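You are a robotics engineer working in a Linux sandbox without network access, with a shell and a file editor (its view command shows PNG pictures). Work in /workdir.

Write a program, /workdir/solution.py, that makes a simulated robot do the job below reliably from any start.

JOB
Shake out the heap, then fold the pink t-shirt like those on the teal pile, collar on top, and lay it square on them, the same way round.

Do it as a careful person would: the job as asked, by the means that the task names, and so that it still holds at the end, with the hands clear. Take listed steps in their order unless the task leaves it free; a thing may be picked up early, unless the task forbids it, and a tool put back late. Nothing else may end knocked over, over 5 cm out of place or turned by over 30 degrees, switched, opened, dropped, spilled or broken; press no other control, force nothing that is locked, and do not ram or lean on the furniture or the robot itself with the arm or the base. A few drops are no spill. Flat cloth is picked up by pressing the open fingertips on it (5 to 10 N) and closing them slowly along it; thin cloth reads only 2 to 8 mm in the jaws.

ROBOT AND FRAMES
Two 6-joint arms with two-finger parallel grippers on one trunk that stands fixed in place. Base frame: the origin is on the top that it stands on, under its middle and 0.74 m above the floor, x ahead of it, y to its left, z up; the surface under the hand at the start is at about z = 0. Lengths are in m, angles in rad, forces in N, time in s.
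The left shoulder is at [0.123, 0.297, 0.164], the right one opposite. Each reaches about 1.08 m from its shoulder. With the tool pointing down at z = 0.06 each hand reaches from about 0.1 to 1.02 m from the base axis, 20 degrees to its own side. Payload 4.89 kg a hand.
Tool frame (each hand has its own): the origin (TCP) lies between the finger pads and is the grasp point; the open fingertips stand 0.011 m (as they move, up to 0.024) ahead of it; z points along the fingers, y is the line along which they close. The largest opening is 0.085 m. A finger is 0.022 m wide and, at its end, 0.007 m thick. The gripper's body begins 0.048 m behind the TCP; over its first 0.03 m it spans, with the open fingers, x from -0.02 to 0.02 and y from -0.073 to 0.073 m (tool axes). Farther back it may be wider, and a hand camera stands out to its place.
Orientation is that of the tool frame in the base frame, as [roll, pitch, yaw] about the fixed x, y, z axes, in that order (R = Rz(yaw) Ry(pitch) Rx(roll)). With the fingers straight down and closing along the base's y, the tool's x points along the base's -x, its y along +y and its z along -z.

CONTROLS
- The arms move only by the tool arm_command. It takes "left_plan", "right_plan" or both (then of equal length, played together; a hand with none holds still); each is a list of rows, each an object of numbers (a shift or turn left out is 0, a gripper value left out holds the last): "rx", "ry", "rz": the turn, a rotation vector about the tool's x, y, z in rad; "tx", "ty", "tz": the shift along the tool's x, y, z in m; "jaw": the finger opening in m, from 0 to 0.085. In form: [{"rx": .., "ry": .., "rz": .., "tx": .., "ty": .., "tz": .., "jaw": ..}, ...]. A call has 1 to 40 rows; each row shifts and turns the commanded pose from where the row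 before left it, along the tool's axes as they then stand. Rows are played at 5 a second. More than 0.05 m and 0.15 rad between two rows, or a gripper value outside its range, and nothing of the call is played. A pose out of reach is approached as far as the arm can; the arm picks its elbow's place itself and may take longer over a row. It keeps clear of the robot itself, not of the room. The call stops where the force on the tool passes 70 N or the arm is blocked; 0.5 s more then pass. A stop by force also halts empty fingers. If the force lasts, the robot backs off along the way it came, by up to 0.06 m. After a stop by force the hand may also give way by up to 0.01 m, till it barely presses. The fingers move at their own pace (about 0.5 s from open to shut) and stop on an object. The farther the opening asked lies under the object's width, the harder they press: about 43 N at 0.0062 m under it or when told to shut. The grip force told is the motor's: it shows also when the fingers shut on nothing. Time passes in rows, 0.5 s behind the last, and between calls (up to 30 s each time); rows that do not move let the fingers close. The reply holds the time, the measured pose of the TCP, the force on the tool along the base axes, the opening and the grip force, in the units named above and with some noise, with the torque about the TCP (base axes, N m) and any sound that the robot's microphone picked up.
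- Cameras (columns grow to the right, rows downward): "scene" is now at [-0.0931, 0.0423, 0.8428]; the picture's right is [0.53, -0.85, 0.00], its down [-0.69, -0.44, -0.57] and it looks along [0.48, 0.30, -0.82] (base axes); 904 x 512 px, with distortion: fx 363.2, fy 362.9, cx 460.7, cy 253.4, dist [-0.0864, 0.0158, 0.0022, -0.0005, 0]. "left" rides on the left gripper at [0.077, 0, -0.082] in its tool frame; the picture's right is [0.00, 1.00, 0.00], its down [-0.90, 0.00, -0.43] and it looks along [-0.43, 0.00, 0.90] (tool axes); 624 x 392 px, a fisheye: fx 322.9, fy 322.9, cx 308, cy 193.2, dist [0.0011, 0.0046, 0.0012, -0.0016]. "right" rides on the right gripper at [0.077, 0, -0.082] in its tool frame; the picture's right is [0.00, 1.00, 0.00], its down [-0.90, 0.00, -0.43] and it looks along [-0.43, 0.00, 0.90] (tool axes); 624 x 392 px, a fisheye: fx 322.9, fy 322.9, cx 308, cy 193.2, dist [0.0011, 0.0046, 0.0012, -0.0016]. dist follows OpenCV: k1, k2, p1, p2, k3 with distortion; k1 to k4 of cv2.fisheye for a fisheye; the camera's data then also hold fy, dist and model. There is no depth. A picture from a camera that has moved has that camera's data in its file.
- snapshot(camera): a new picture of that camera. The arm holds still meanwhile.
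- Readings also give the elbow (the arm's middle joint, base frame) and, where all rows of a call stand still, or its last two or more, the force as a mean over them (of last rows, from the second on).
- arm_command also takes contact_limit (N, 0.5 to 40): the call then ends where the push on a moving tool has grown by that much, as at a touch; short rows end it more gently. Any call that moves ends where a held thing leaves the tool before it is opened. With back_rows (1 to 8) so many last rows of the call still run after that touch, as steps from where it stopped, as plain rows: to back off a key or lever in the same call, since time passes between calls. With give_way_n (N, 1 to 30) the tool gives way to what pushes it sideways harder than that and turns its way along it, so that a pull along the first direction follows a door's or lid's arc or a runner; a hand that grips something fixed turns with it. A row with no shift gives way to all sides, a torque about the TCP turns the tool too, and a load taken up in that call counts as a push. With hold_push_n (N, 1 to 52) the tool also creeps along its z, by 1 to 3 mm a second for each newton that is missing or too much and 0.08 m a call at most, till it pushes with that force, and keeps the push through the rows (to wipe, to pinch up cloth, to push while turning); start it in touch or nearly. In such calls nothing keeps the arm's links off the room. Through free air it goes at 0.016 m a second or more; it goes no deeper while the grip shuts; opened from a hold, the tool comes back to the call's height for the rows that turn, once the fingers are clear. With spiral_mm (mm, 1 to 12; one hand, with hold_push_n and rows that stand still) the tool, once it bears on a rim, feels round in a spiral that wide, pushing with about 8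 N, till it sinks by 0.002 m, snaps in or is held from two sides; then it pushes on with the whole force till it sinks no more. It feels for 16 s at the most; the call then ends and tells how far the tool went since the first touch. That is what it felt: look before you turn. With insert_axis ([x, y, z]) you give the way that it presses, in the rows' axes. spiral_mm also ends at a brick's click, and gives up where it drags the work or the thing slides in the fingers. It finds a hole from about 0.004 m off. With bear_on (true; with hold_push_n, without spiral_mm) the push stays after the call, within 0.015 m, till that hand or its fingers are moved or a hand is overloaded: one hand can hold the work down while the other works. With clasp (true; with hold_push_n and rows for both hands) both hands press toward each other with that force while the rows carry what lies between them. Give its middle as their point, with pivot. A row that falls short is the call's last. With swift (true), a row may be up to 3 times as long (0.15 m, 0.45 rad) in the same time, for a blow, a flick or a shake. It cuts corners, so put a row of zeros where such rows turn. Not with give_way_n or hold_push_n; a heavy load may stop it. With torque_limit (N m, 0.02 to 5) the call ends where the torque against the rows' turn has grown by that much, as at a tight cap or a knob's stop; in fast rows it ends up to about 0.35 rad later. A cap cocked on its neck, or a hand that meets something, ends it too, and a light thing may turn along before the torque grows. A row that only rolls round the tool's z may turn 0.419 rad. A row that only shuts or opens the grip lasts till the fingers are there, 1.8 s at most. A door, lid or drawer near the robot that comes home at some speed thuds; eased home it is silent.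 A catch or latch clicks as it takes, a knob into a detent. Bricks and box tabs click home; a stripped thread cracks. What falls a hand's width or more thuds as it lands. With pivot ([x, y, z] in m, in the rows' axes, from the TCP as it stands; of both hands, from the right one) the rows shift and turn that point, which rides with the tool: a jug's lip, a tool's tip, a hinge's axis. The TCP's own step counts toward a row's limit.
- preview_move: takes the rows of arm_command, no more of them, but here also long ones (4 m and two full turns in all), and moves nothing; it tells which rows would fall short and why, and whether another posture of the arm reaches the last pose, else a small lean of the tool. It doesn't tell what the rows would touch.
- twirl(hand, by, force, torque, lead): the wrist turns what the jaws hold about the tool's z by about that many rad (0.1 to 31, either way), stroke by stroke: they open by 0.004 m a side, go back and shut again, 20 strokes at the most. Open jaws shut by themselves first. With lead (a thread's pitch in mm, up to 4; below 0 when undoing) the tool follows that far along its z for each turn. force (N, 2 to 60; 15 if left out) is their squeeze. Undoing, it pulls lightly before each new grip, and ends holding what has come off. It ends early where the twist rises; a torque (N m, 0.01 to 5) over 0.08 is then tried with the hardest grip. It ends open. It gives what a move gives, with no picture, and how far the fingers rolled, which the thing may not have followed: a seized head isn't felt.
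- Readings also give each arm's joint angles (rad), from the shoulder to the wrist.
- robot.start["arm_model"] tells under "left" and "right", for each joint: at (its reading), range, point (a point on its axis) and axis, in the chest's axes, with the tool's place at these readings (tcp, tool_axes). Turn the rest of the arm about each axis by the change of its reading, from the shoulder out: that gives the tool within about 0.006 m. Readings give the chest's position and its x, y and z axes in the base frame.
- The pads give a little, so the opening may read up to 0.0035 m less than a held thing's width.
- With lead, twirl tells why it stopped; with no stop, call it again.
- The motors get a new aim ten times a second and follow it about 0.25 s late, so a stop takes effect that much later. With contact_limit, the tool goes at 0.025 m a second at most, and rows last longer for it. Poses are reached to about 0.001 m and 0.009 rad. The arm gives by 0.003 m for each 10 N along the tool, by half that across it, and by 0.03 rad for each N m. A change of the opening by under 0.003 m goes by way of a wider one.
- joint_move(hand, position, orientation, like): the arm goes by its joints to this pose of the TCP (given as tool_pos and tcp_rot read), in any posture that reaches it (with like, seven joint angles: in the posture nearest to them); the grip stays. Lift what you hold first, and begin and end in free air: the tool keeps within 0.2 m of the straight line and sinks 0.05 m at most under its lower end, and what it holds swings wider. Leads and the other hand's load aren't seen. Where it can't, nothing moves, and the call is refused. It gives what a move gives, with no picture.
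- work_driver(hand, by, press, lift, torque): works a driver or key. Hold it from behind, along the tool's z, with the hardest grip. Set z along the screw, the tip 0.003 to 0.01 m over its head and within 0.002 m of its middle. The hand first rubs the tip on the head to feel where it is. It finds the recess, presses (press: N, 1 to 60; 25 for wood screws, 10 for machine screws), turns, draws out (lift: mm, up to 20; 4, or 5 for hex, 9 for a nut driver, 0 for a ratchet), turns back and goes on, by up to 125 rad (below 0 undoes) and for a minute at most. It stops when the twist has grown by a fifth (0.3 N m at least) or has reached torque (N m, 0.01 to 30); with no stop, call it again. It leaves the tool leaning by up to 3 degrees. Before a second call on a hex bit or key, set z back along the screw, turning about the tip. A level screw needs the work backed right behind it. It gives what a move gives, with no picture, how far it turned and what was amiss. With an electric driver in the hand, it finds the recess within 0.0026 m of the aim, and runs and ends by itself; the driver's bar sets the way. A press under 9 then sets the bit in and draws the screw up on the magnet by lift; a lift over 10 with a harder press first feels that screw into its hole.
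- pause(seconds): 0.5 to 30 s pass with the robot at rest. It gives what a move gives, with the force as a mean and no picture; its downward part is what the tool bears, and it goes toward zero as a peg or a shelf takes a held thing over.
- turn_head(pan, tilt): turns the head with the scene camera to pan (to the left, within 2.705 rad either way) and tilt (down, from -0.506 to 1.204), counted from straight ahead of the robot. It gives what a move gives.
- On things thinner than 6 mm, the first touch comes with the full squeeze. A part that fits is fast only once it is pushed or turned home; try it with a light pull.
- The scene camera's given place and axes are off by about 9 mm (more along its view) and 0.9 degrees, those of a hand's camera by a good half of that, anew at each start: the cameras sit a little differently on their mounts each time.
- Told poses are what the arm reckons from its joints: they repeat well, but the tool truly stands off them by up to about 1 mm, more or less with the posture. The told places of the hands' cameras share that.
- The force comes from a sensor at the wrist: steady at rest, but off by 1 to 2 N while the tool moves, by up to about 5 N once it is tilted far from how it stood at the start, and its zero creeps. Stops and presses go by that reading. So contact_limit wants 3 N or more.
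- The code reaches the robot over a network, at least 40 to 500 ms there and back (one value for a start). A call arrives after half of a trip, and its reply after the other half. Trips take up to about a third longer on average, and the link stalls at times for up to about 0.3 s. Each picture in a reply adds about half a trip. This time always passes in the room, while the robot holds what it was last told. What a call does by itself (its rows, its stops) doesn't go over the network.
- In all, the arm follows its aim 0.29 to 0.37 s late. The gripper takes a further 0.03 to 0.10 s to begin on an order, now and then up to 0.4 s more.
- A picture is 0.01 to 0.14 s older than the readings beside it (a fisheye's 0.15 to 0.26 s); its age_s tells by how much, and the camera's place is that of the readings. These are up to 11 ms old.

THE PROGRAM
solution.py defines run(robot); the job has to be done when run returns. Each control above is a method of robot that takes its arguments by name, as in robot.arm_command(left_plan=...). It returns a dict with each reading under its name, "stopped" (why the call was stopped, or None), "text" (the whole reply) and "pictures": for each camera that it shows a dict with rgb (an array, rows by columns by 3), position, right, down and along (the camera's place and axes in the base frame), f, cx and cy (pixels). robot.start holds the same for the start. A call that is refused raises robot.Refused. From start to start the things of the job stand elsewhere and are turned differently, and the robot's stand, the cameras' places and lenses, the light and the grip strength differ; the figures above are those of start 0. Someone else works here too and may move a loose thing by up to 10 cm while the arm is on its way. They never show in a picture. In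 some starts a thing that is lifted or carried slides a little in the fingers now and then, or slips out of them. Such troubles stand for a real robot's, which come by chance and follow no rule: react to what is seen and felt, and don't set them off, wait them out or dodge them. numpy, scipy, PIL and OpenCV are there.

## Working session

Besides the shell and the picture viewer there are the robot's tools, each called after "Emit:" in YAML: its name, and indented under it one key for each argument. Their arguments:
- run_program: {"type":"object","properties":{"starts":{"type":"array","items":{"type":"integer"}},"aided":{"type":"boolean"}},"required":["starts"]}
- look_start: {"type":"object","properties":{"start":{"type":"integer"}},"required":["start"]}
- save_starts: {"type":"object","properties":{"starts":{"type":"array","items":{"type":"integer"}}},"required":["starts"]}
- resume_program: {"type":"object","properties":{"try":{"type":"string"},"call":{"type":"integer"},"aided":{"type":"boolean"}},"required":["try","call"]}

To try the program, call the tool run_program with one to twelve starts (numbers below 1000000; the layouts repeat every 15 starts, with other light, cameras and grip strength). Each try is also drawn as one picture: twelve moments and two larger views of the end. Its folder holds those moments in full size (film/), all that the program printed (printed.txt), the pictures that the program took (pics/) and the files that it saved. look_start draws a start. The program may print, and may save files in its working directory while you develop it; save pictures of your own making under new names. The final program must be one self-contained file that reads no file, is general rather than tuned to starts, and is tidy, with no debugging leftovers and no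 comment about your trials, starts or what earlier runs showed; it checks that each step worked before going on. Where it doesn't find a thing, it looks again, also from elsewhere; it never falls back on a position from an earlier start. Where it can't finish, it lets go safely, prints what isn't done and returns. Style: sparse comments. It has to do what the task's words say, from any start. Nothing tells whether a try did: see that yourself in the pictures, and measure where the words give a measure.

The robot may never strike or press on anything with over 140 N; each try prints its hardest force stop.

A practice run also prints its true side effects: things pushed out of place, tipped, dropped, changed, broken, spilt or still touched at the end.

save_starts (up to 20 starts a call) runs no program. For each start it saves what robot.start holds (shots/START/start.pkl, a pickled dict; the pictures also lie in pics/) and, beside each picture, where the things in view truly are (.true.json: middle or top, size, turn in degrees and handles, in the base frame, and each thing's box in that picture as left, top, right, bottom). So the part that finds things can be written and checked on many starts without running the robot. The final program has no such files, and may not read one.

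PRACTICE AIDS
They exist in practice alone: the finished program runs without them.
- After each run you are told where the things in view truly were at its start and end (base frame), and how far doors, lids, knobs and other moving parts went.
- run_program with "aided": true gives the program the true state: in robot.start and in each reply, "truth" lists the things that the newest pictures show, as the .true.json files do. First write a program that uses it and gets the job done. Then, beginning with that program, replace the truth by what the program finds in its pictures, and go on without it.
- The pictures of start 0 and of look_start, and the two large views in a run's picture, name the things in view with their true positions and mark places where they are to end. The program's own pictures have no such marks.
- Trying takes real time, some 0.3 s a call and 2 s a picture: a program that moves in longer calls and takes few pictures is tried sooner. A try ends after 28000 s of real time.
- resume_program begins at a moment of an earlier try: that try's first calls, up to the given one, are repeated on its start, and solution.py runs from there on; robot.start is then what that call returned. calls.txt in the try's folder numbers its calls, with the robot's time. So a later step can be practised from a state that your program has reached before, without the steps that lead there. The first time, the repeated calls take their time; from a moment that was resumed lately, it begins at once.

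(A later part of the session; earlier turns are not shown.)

View /tmp/a.png

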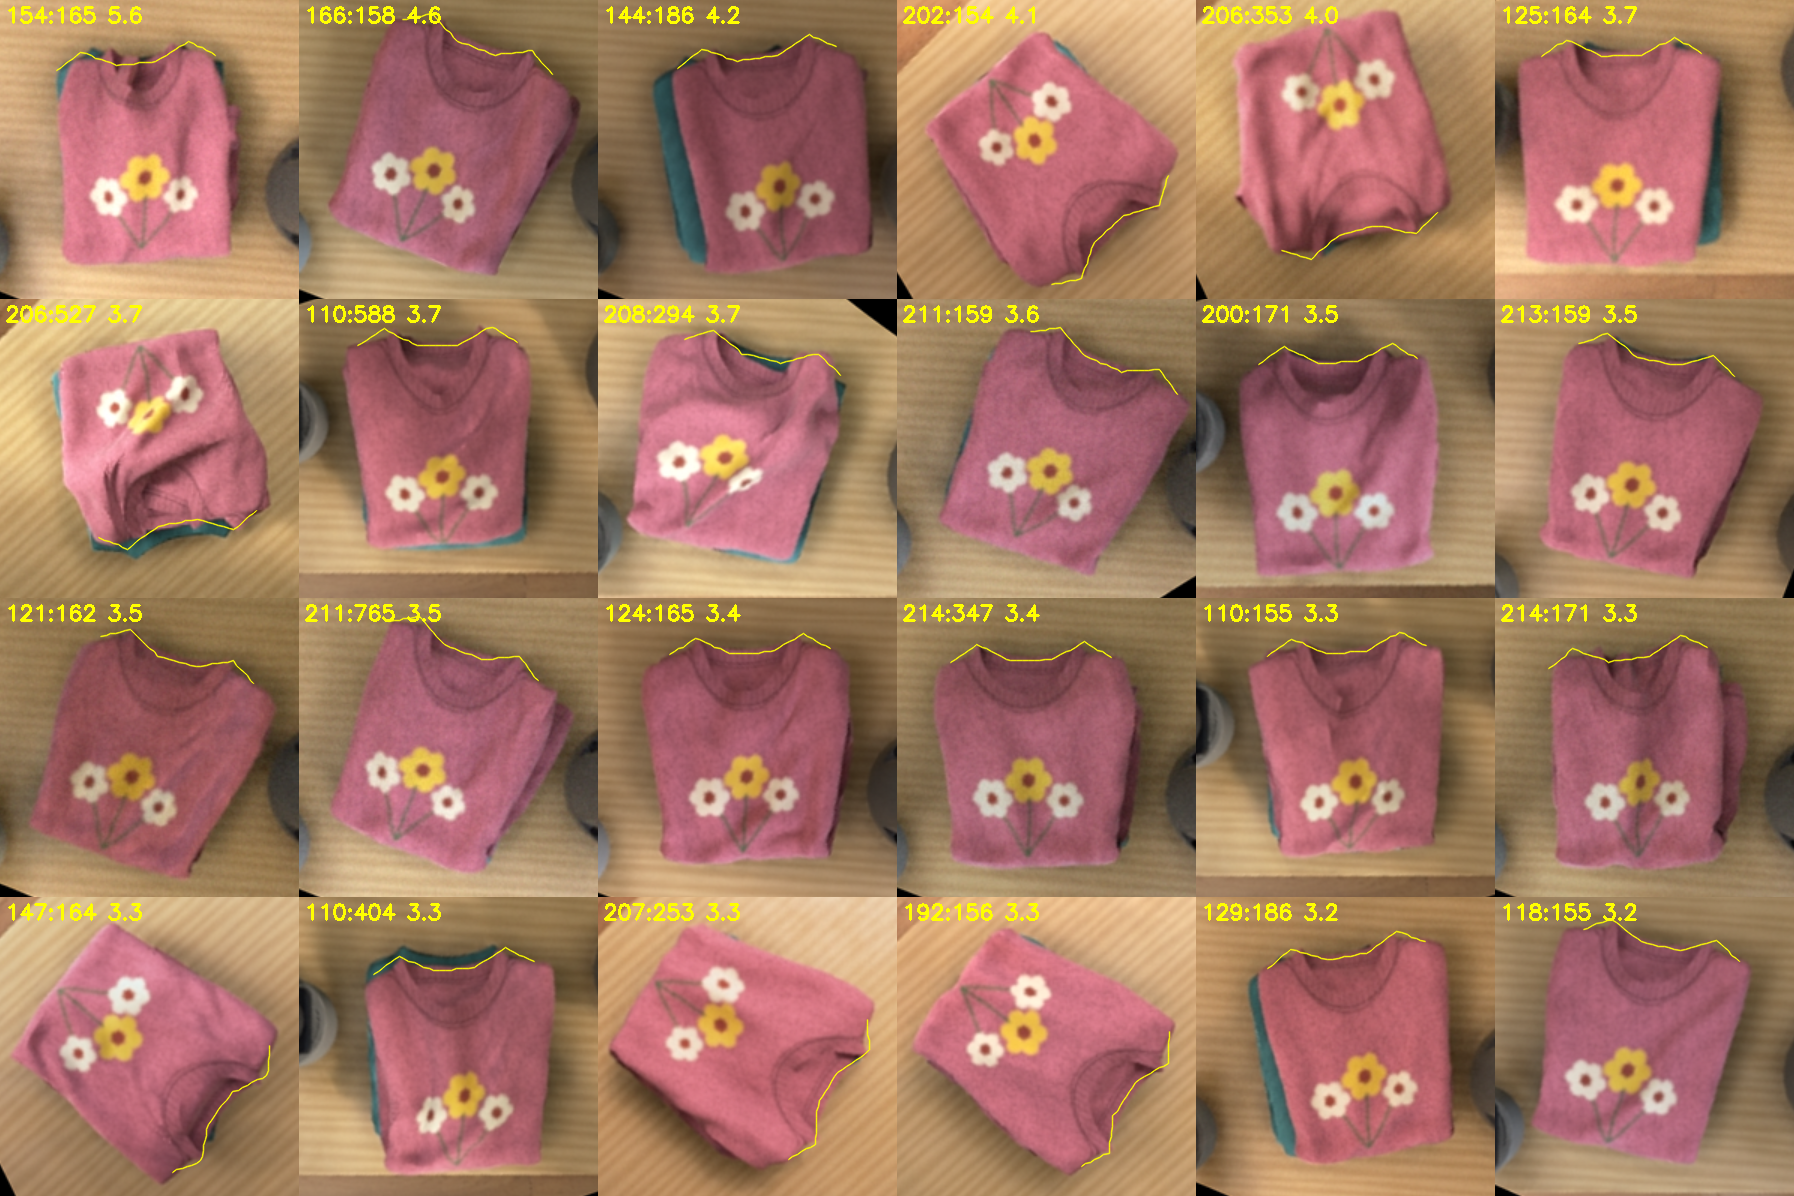

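Emit:
run_program:
  starts: [151,166,181,154,169,184,161,176,191,162,177,192]
  aided: true

```text
start 151: the program ran to its end; ended at 295 s after 133 calls; force stops 0; side effects: none; picture: runs/034_start151/film.png
truly, at the start (base frame, m): pink t-shirt middle [0.323, 0.31, 0.032], its own corners (two of the hem, then the upper outer ends) [[0.238, 0.319, 0.002], [0.317, 0.316, 0.001], [0.342, 0.201, 0.001], [0.29, 0.397, 0.001]], the middle of its top edge [0.402, 0.258, 0.002], 21% lying open; stick pin leaflet middle [0.574, 0.815, 0.353], turned -90.0 degrees; charm display leaflet middle [0.574, 0.815, 0.053], turned -90.0 degrees
truly, at the end (base frame, m): pink t-shirt middle [0.099, -0.204, 0.058], its own corners (two of the hem, then the upper outer ends) [[0.185, -0.203, 0.071], [0.15, -0.282, 0.052], [0.146, -0.193, 0.066], [0.132, -0.254, 0.047]], the middle of its top edge [0.197, -0.238, 0.044], 26% lying open; folded teal t-shirt middle [0.104, -0.208, 0.031], turned -110.0 degrees; folded teal t-shirt middle [0.113, -0.205, 0.01], turned -112.0 degrees
The shirt lies folded on the pile.

start 166: the program ran to its end; ended at 238 s after 126 calls; force stops 0; side effects: none; picture: runs/034_start166/film.png
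truly, at the start (base frame, m): pink t-shirt middle [0.323, 0.31, 0.032], its own corners (two of the hem, then the upper outer ends) [[0.238, 0.319, 0.002], [0.317, 0.316, 0.001], [0.342, 0.201, 0.001], [0.29, 0.397, 0.001]], the middle of its top edge [0.402, 0.258, 0.002], 21% lying open; stick pin leaflet middle [0.574, 0.815, 0.353], turned -90.0 degrees; charm display leaflet middle [0.574, 0.815, 0.053], turned -90.0 degrees
truly, at the end (base frame, m): pink t-shirt middle [0.099, -0.204, 0.056], its own corners (two of the hem, then the upper outer ends) [[0.198, -0.205, 0.049], [0.15, -0.339, 0.045], [0.171, -0.209, 0.058], [0.123, -0.249, 0.048]], the middle of its top edge [0.203, -0.238, 0.043], 29% lying open; folded teal t-shirt middle [0.104, -0.208, 0.031], turned -110.0 degrees; folded teal t-shirt middle [0.113, -0.205, 0.01], turned -112.0 degrees
Not done: the shirt lies on the pile, but not neatly

start 181: the program ran to its end; ended at 276 s after 132 calls; force stops 0; side effects: none; picture: runs/034_start181/film.png
truly, at the start (base frame, m): pink t-shirt middle [0.323, 0.31, 0.032], its own corners (two of the hem, then the upper outer ends) [[0.238, 0.319, 0.002], [0.317, 0.316, 0.001], [0.342, 0.201, 0.001], [0.29, 0.397, 0.001]], the middle of its top edge [0.402, 0.258, 0.002], 21% lying open; stick pin leaflet middle [0.574, 0.815, 0.353], turned -90.0 degrees; charm display leaflet middle [0.574, 0.815, 0.053], turned -90.0 degrees
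truly, at the end (base frame, m): pink t-shirt middle [0.095, -0.208, 0.056], its own corners (two of the hem, then the upper outer ends) [[0.199, -0.206, 0.048], [0.165, -0.293, 0.055], [0.154, -0.211, 0.061], [0.132, -0.243, 0.047]], the middle of its top edge [0.194, -0.246, 0.045], 28% lying open; folded teal t-shirt middle [0.104, -0.208, 0.031], turned -110.0 degrees; folded teal t-shirt middle [0.113, -0.205, 0.01], turned -112.0 degrees
The shirt lies folded on the pile.

start 154: the program ran to its end; ended at 256 s after 128 calls; force stops 0; side effects: none; picture: runs/034_start154/film.png
truly, at the start (base frame, m): pink t-shirt middle [0.382, 0.395, 0.032], its own corners (two of the hem, then the upper outer ends) [[0.298, 0.376, 0.002], [0.374, 0.398, 0.002], [0.435, 0.298, 0.001], [0.322, 0.466, 0.001]], the middle of its top edge [0.473, 0.371, 0.002], 21% lying open; stick pin leaflet middle [0.574, 0.815, 0.353], turned -90.0 degrees; charm display leaflet middle [0.574, 0.815, 0.053], turned -90.0 degrees
truly, at the end (base frame, m): pink t-shirt middle [0.094, -0.209, 0.056], its own corners (two of the hem, then the upper outer ends) [[0.192, -0.18, 0.047], [0.185, -0.251, 0.049], [0.128, -0.191, 0.061], [0.14, -0.24, 0.054]], the middle of its top edge [0.201, -0.198, 0.043], 27% lying open; folded teal t-shirt middle [0.112, -0.207, 0.031], turned -87.0 degrees; folded teal t-shirt middle [0.123, -0.201, 0.01], turned -90.0 degrees
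The shirt lies folded on the pile.

start 169: the program ran to its end; ended at 232 s after 131 calls; force stops 0; side effects: none; picture: runs/034_start169/film.png
truly, at the start (base frame, m): pink t-shirt middle [0.382, 0.395, 0.032], its own corners (two of the hem, then the upper outer ends) [[0.298, 0.376, 0.002], [0.374, 0.398, 0.002], [0.435, 0.298, 0.001], [0.322, 0.466, 0.001]], the middle of its top edge [0.473, 0.371, 0.002], 21% lying open; stick pin leaflet middle [0.574, 0.815, 0.353], turned -90.0 degrees
truly, at the end (base frame, m): pink t-shirt middle [0.102, -0.185, 0.054], its own corners (two of the hem, then the upper outer ends) [[0.193, -0.137, 0.056], [0.199, -0.222, 0.048], [0.145, -0.152, 0.055], [0.166, -0.216, 0.05]], the middle of its top edge [0.212, -0.178, 0.043], 27% lying open; folded teal t-shirt middle [0.112, -0.207, 0.031], turned -87.0 degrees
The shirt lies folded on the pile.

start 184: the program ran to its end; ended at 241 s after 132 calls; force stops 0; side effects: none; picture: runs/034_start184/film.png
truly, at the start (base frame, m): pink t-shirt middle [0.382, 0.395, 0.032], its own corners (two of the hem, then the upper outer ends) [[0.298, 0.376, 0.002], [0.374, 0.398, 0.002], [0.435, 0.298, 0.001], [0.322, 0.466, 0.001]], the middle of its top edge [0.473, 0.371, 0.002], 21% lying open; stick pin leaflet middle [0.574, 0.815, 0.353], turned -90.0 degrees
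truly, at the end (base frame, m): pink t-shirt middle [0.105, -0.207, 0.056], its own corners (two of the hem, then the upper outer ends) [[0.208, -0.172, 0.045], [0.206, -0.248, 0.045], [0.143, -0.181, 0.058], [0.151, -0.217, 0.057]], the middle of its top edge [0.207, -0.214, 0.048], 27% lying open; folded teal t-shirt middle [0.112, -0.207, 0.031], turned -87.0 degrees; folded teal t-shirt middle [0.123, -0.201, 0.01], turned -90.0 degrees
The shirt lies folded on the pile.

start 161: the program ran to its end; ended at 285 s after 132 calls; force stops 0; side effects: none; picture: runs/034_start161/film.png
truly, at the start (base frame, m): pink t-shirt middle [0.587, -0.486, 0.032], its own corners (two of the hem, then the upper outer ends) [[0.661, -0.441, 0.002], [0.596, -0.486, 0.002], [0.506, -0.41, 0.001], [0.667, -0.534, 0.001]], the middle of its top edge [0.493, -0.492, 0.002], 21% lying open; stick pin leaflet middle [0.666, -0.982, 0.353], turned 135.0 degrees; folded teal t-shirt middle [0.263, 0.037, 0.031], turned 105.0 degrees
truly, at the end (base frame, m): pink t-shirt middle [0.266, 0.042, 0.055], its own corners (two of the hem, then the upper outer ends) [[0.194, -0.07, 0.042], [0.154, 0.072, 0.046], [0.201, 0.02, 0.056], [0.22, 0.022, 0.051]], the middle of its top edge [0.166, 0.02, 0.047], 29% lying open; folded teal t-shirt middle [0.263, 0.037, 0.031], turned 105.0 degrees; folded teal t-shirt middle [0.259, 0.029, 0.01], turned 102.0 degrees
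The shirt lies folded on the pile.

start 176: the program ran to its end; ended at 238 s after 127 calls; force stops 0; side effects: none; picture: runs/034_start176/film.png
truly, at the start (base frame, m): pink t-shirt middle [0.587, -0.486, 0.032], its own corners (two of the hem, then the upper outer ends) [[0.661, -0.441, 0.002], [0.596, -0.486, 0.002], [0.506, -0.41, 0.001], [0.667, -0.534, 0.001]], the middle of its top edge [0.493, -0.492, 0.002], 21% lying open; folded teal t-shirt middle [0.263, 0.037, 0.031], turned 105.0 degrees; folded teal t-shirt middle [0.259, 0.029, 0.01], turned 102.0 degrees
truly, at the end (base frame, m): pink t-shirt middle [0.271, 0.04, 0.057], its own corners (two of the hem, then the upper outer ends) [[0.19, -0.007, 0.056], [0.168, 0.061, 0.051], [0.234, 0.012, 0.057], [0.229, 0.047, 0.047]], the middle of its top edge [0.168, 0.019, 0.043], 27% lying open; folded teal t-shirt middle [0.263, 0.037, 0.031], turned 105.0 degrees; folded teal t-shirt middle [0.259, 0.029, 0.01], turned 102.0 degrees
The shirt lies folded on the pile.

start 191: the program ran to its end; ended at 269 s after 127 calls; force stops 0; side effects: none; picture: runs/034_start191/film.png
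truly, at the start (base frame, m): pink t-shirt middle [0.587, -0.486, 0.032], its own corners (two of the hem, then the upper outer ends) [[0.661, -0.441, 0.002], [0.596, -0.486, 0.002], [0.506, -0.41, 0.001], [0.667, -0.534, 0.001]], the middle of its top edge [0.493, -0.492, 0.002], 21% lying open; folded teal t-shirt middle [0.263, 0.037, 0.031], turned 105.0 degrees; folded teal t-shirt middle [0.259, 0.029, 0.01], turned 102.0 degrees; stick pin leaflet middle [0.666, -0.982, 0.353], turned 135.0 degrees
truly, at the end (base frame, m): pink t-shirt middle [0.271, 0.039, 0.056], its own corners (two of the hem, then the upper outer ends) [[0.191, -0.005, 0.056], [0.175, 0.076, 0.052], [0.22, 0.033, 0.061], [0.217, 0.021, 0.047]], the middle of its top edge [0.161, 0.015, 0.043], 30% lying open; folded teal t-shirt middle [0.263, 0.037, 0.031], turned 105.0 degrees; folded teal t-shirt middle [0.259, 0.029, 0.01], turned 102.0 degrees
The shirt lies folded on the pile.

start 162: the program ran to its end; ended at 264 s after 143 calls; force stops 0; side effects: none; picture: runs/034_start162/film.png
truly, at the start (base frame, m): pink t-shirt middle [0.459, -0.504, 0.032], its own corners (two of the hem, then the upper outer ends) [[0.526, -0.45, 0.002], [0.468, -0.504, 0.002], [0.369, -0.441, 0.001], [0.544, -0.541, 0.001]], the middle of its top edge [0.367, -0.523, 0.002], 20% lying open; folded teal t-shirt middle [0.274, 0.032, 0.031], turned 148.0 degrees; folded teal t-shirt middle [0.275, 0.016, 0.01], turned 145.0 degrees
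truly, at the end (base frame, m): pink t-shirt middle [0.283, 0.031, 0.056], its own corners (two of the hem, then the upper outer ends) [[0.26, -0.063, 0.046], [0.203, 0.028, 0.063], [0.28, -0.021, 0.066], [0.23, 0.003, 0.057]], the middle of its top edge [0.229, -0.069, 0.043], 28% lying open; folded teal t-shirt middle [0.274, 0.032, 0.031], turned 148.0 degrees; folded teal t-shirt middle [0.275, 0.016, 0.01], turned 145.0 degrees
The shirt lies folded on the pile.

start 177: the program ran to its end; ended at 273 s after 153 calls; force stops 0; side effects: none; picture: runs/034_start177/film.png
truly, at the start (base frame, m): pink t-shirt middle [0.459, -0.504, 0.032], its own corners (two of the hem, then the upper outer ends) [[0.526, -0.45, 0.002], [0.468, -0.504, 0.002], [0.369, -0.441, 0.001], [0.544, -0.541, 0.001]], the middle of its top edge [0.367, -0.523, 0.002], 20% lying open; folded teal t-shirt middle [0.274, 0.032, 0.031], turned 148.0 degrees; folded teal t-shirt middle [0.275, 0.016, 0.01], turned 145.0 degrees
truly, at the end (base frame, m): pink t-shirt middle [0.28, 0.035, 0.057], its own corners (two of the hem, then the upper outer ends) [[0.238, -0.046, 0.048], [0.212, -0.015, 0.053], [0.28, -0.028, 0.067], [0.251, 0.03, 0.059]], the middle of its top edge [0.224, -0.057, 0.043], 27% lying open; folded teal t-shirt middle [0.274, 0.032, 0.031], turned 148.0 degrees; folded teal t-shirt middle [0.275, 0.016, 0.01], turned 145.0 degrees
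The shirt lies folded on the pile.

start 192: the program ran to its end; ended at 261 s after 135 calls; force stops 0; side effects: none; picture: runs/034_start192/film.png
truly, at the start (base frame, m): pink t-shirt middle [0.459, -0.504, 0.032], its own corners (two of the hem, then the upper outer ends) [[0.526, -0.45, 0.002], [0.468, -0.504, 0.002], [0.369, -0.441, 0.001], [0.544, -0.541, 0.001]], the middle of its top edge [0.367, -0.523, 0.002], 20% lying open; folded teal t-shirt middle [0.274, 0.032, 0.031], turned 148.0 degrees; folded teal t-shirt middle [0.275, 0.016, 0.01], turned 145.0 degrees
truly, at the end (base frame, m): pink t-shirt middle [0.279, 0.035, 0.057], its own corners (two of the hem, then the upper outer ends) [[0.259, -0.053, 0.044], [0.204, -0.01, 0.055], [0.288, -0.025, 0.064], [0.218, 0.027, 0.064]], the middle of its top edge [0.226, -0.06, 0.043], 26% lying open; folded teal t-shirt middle [0.274, 0.032, 0.031], turned 148.0 degrees; folded teal t-shirt middle [0.275, 0.016, 0.01], turned 145.0 degrees
The shirt lies folded on the pile.
```

```bash
cd /workdir/dev; python sm.py 034; python hang.py 034; rm /tmp/a.png; LO=0 python us.py 034 2>&1 | cut -c1-220; cp /tmp/a.png /tmp/b.png
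```

```text
034_151: #1 #2 m11.9 CORNERS (2.0,2.8) s0.48 #3 #4 m2.7 HEM (6.4,5.6) s0.27 #5 m0.5 SIDE (6.4,7.6) #6 m0.6 SIDE (6.4,7.6) #7 m0.3 #8 STACK (6.8,7.6) #9 U0.72
034_154: #1 #2 m12.4 CORNERS (2.7,3.1) s0.42 #3 #4 m2.7 HEM (3.7,4.4) s0.26 #5 m0.5 SIDE (4.4,5.1) #6 m0.8 SIDE (4.1,5.1) #7 m0.6 #8 STACK (6.5,7.1) #9 U0.77
034_161: #1 #2 m12.0 CORNERS (2.1,5.1) s0.41 #3 #4 m2.8 HEM (3.9,3.9) s0.27 #5 m0.6 SIDE (4.5,3.6) #6 m0.3 SIDE (4.5,3.9) #7 m0.3 #8 STACK (7.2,7.5) #9 U1.92
034_162: #1 #2 m12.1 CORNERS (5.6,2.4) s0.44 #3 #4 m2.7 HEM (3.2,3.6) (4.8,3.6) s0.27 #5 m0.8 SIDE (6.0,4.4) #6 m0.7 SIDE (3.6,3.6) #7 m0.9 #8 STACK (8.8,8.4) #9 U0.69
034_166: #1 #2 m12.0 CORNERS (2.7,2.1) s0.40 #3 #4 m2.8 HEM (3.6,4.0) s0.26 #5 m0.6 SIDE (4.8,5.3) #6 m0.6 SIDE (5.3,3.2) #7 m0.3 #8 STACK (6.3,7.1) #9 U1.10
034_169: #1 #2 m12.2 CORNERS (3.2,2.4) s0.41 #3 #4 m2.9 HEM (4.9,4.3) s0.26 #5 m0.6 SIDE (6.5,5.7) #6 m0.7 SIDE (5.7,5.9) #7 m0.5 #8 STACK (7.6,6.7) #9 U1.25
034_176: #1 #2 m12.1 CORNERS (2.7,3.5) s0.41 #3 #4 m2.7 HEM (3.5,3.5) s0.26 #5 m0.5 SIDE (5.9,6.5) #6 m0.4 SIDE (4.1,6.5) #7 m0.3 #8 STACK (7.3,7.6) #9 U0.76
034_177: #1 #2 m11.9 CORNERS (2.4,4.3) s0.42 #3 #4 m2.7 HEM (6.0,5.3) s0.26 #5 m1.2 HEM (6.5,4.0) s0.25 #6 m0.6 SIDE (6.7,5.6) #7 m0.7 SIDE (3.6,7.2) #8 m0.4 #9 STACK (6.5,7.2) #10 U0.74
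034_181: #1 #2 m11.9 CORNERS (2.0,6.0) s0.42 #3 #4 m2.7 HEM (3.6,4.0) s0.26 #5 m0.7 SIDE (4.0,4.4) #6 m0.6 SIDE (5.2,4.4) #7 m0.4 #8 STACK (7.6,7.2) #9 U0.84
034_184: #1 #2 m11.9 CORNERS (2.8,2.1) s0.41 #3 #4 m2.8 HEM (3.7,4.4) s0.26 #5 m0.7 SIDE (3.2,3.7) #6 m0.5 SIDE (4.4,6.0) #7 m0.3 #8 STACK (7.1,8.0) #9 U0.76
034_191: #1 #2 m12.2 CORNERS (4.0,2.8) s0.40 #3 #4 m2.8 HEM (4.0,4.0) s0.26 #5 m0.8 SIDE (6.0,5.6) #6 m1.0 SIDE (4.8,5.6) #7 m0.7 #8 STACK (6.0,7.6) #9 U1.74
034_192: #1 #2 m12.2 CORNERS (3.7,3.0) s0.40 #3 #4 m3.0 HEM (3.7,4.8) s0.26 #5 m0.9 SIDE (5.6,3.7) #6 m0.6 SIDE (4.8,5.6) #7 m0.7 #8 STACK (6.7,6.3) #9 U0.77
034/151: 9 U0.72 T 17.5 rows ['40', '13', '17'] packet fold/mid/collar [167. 187. 190.] strip collar/mid/hem [176. 170. 170.] flare 15
034/154: 9 U0.76 T 18.1 rows ['40', '8', '30'] packet fold/mid/collar [160. 182. 187.] strip collar/mid/hem [165. 161. 161.] flare 22
034/161: 9 U1.91 T 18.7 rows ['40', '23', '16'] packet fold/mid/collar [170. 211. 229.] strip collar/mid/hem [177. 171. 178.] flare 52
034/162: 9 U0.69 T 15.4 rows ['40', '9', '16'] packet fold/mid/collar [166. 197. 199.] strip collar/mid/hem [171. 169. 163.] flare 27
034/166: 9 U1.10 T 15.0 rows ['34', '34'] packet fold/mid/collar [168. 195. 210.] strip collar/mid/hem [174. 170. 170.] flare 36
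034/169: 9 U1.24 T 13.6 rows ['28', '33'] packet fold/mid/collar [166. 184. 193.] strip collar/mid/hem [171. 168. 165.] flare 22
034/176: 9 U0.76 T 14.2 rows ['31', '33'] packet fold/mid/collar [166. 184. 196.] strip collar/mid/hem [174. 168. 171.] flare 22
034/177:10 U0.73 T 13.2 rows ['26', '33'] packet fold/mid/collar [166. 188. 194.] strip collar/mid/hem [182. 168. 167.] flare 12
034/181: 9 U0.83 T 20.7 rows ['40', '13', '36'] packet fold/mid/collar [174. 200. 206.] strip collar/mid/hem [177. 173. 165.] flare 29
034/184: 9 U0.75 T 19.6 rows ['40', '13', '35'] packet fold/mid/collar [175. 199. 205.] strip collar/mid/hem [178. 176. 175.] flare 27
034/191: 9 U1.74 T 20.9 rows ['40', '18', '33'] packet fold/mid/collar [175. 213. 225.] strip collar/mid/hem [179. 168. 161.] flare 47
034/192: 9 U0.77 T 17.9 rows ['40', '5', '33'] packet fold/mid/collar [154. 175. 187.] strip collar/mid/hem [157. 152. 161.] flare 30
mean [ 17.1 167.3 192.9 201.8 173.3 167.8 167.1] sd [ 2.6  5.8 10.9 13.4  6.4  5.9  5.4]
collar width ~ 1,T,strip [-30.73   2.25   1.12] corr T 0.45
034/151: 9 U0.72 x -114  111 y  -99   96 size  226  195 jut    5    7 corn   25   15   11    3 | W  175  166 y    6    1 xb  -92 -103 neck   98    4
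034/154: 9 U0.76 x -122   97 y  -94   96 size  219  189 jut   10    3 corn   16   21    7    6 | W  178  157 y    3   -6 xb -111 -119 neck   89    4
034/161: 9 U1.91 x -122  102 y -119  111 size  224  229 jut   15   14 corn   34   38    4   13 | W  215  166 y   -4   -8 xb -100 -103 neck   98   -9
034/162: 9 U0.69 x -113  116 y  -99  104 size  229  204 jut    5    7 corn   21   24   19   10 | W  169  161 y    9    9 xb -107  -99 neck  109   15
034/166: 9 U1.10 x -114  113 y -113   99 size  227  212 jut    5   17 corn   35   19    7    4 | W  210  156 y  -11    1 xb  -98 -111 neck  103    6
034/169: 9 U1.24 x -116  107 y  -71  122 size  223  193 jut   11    2 corn   15   28    8    8 | W  185  157 y   35    8 xb  -97 -114 neck  101   24
034/176: 9 U0.76 x -113  111 y -103   94 size  224  197 jut    4   11 corn   23   17    2    7 | W  188  161 y   -7    1 xb -104 -102 neck   96   -7
034/177:10 U0.73 x -111  110 y  -91  104 size  221  196 jut    3    6 corn   21   22    3   11 | W  188  144 y    2    1 xb -102 -107 neck  102    5
034/181: 9 U0.83 x -120  110 y -108   98 size  229  207 jut    3    8 corn   30   12    4    6 | W  192  168 y   -5    5 xb -110 -111 neck   98   -5
034/184: 9 U0.75 x -114  103 y -106  100 size  216  206 jut    3    9 corn   24   14    1    8 | W  187  168 y   -7    0 xb -102 -106 neck   95  -12
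034/191: 9 U1.74 x -117  114 y -118  107 size  230  225 jut    6   12 corn   36   22   18   10 | W  227  171 y   -3    3 xb -106 -102 neck  104   -5
034/192: 9 U0.77 x -111  112 y  -88   99 size  223  187 jut   10    6 corn   19   25    5    4 | W  186  144 y    6    1 xb -104 -107 neck  103    8
```

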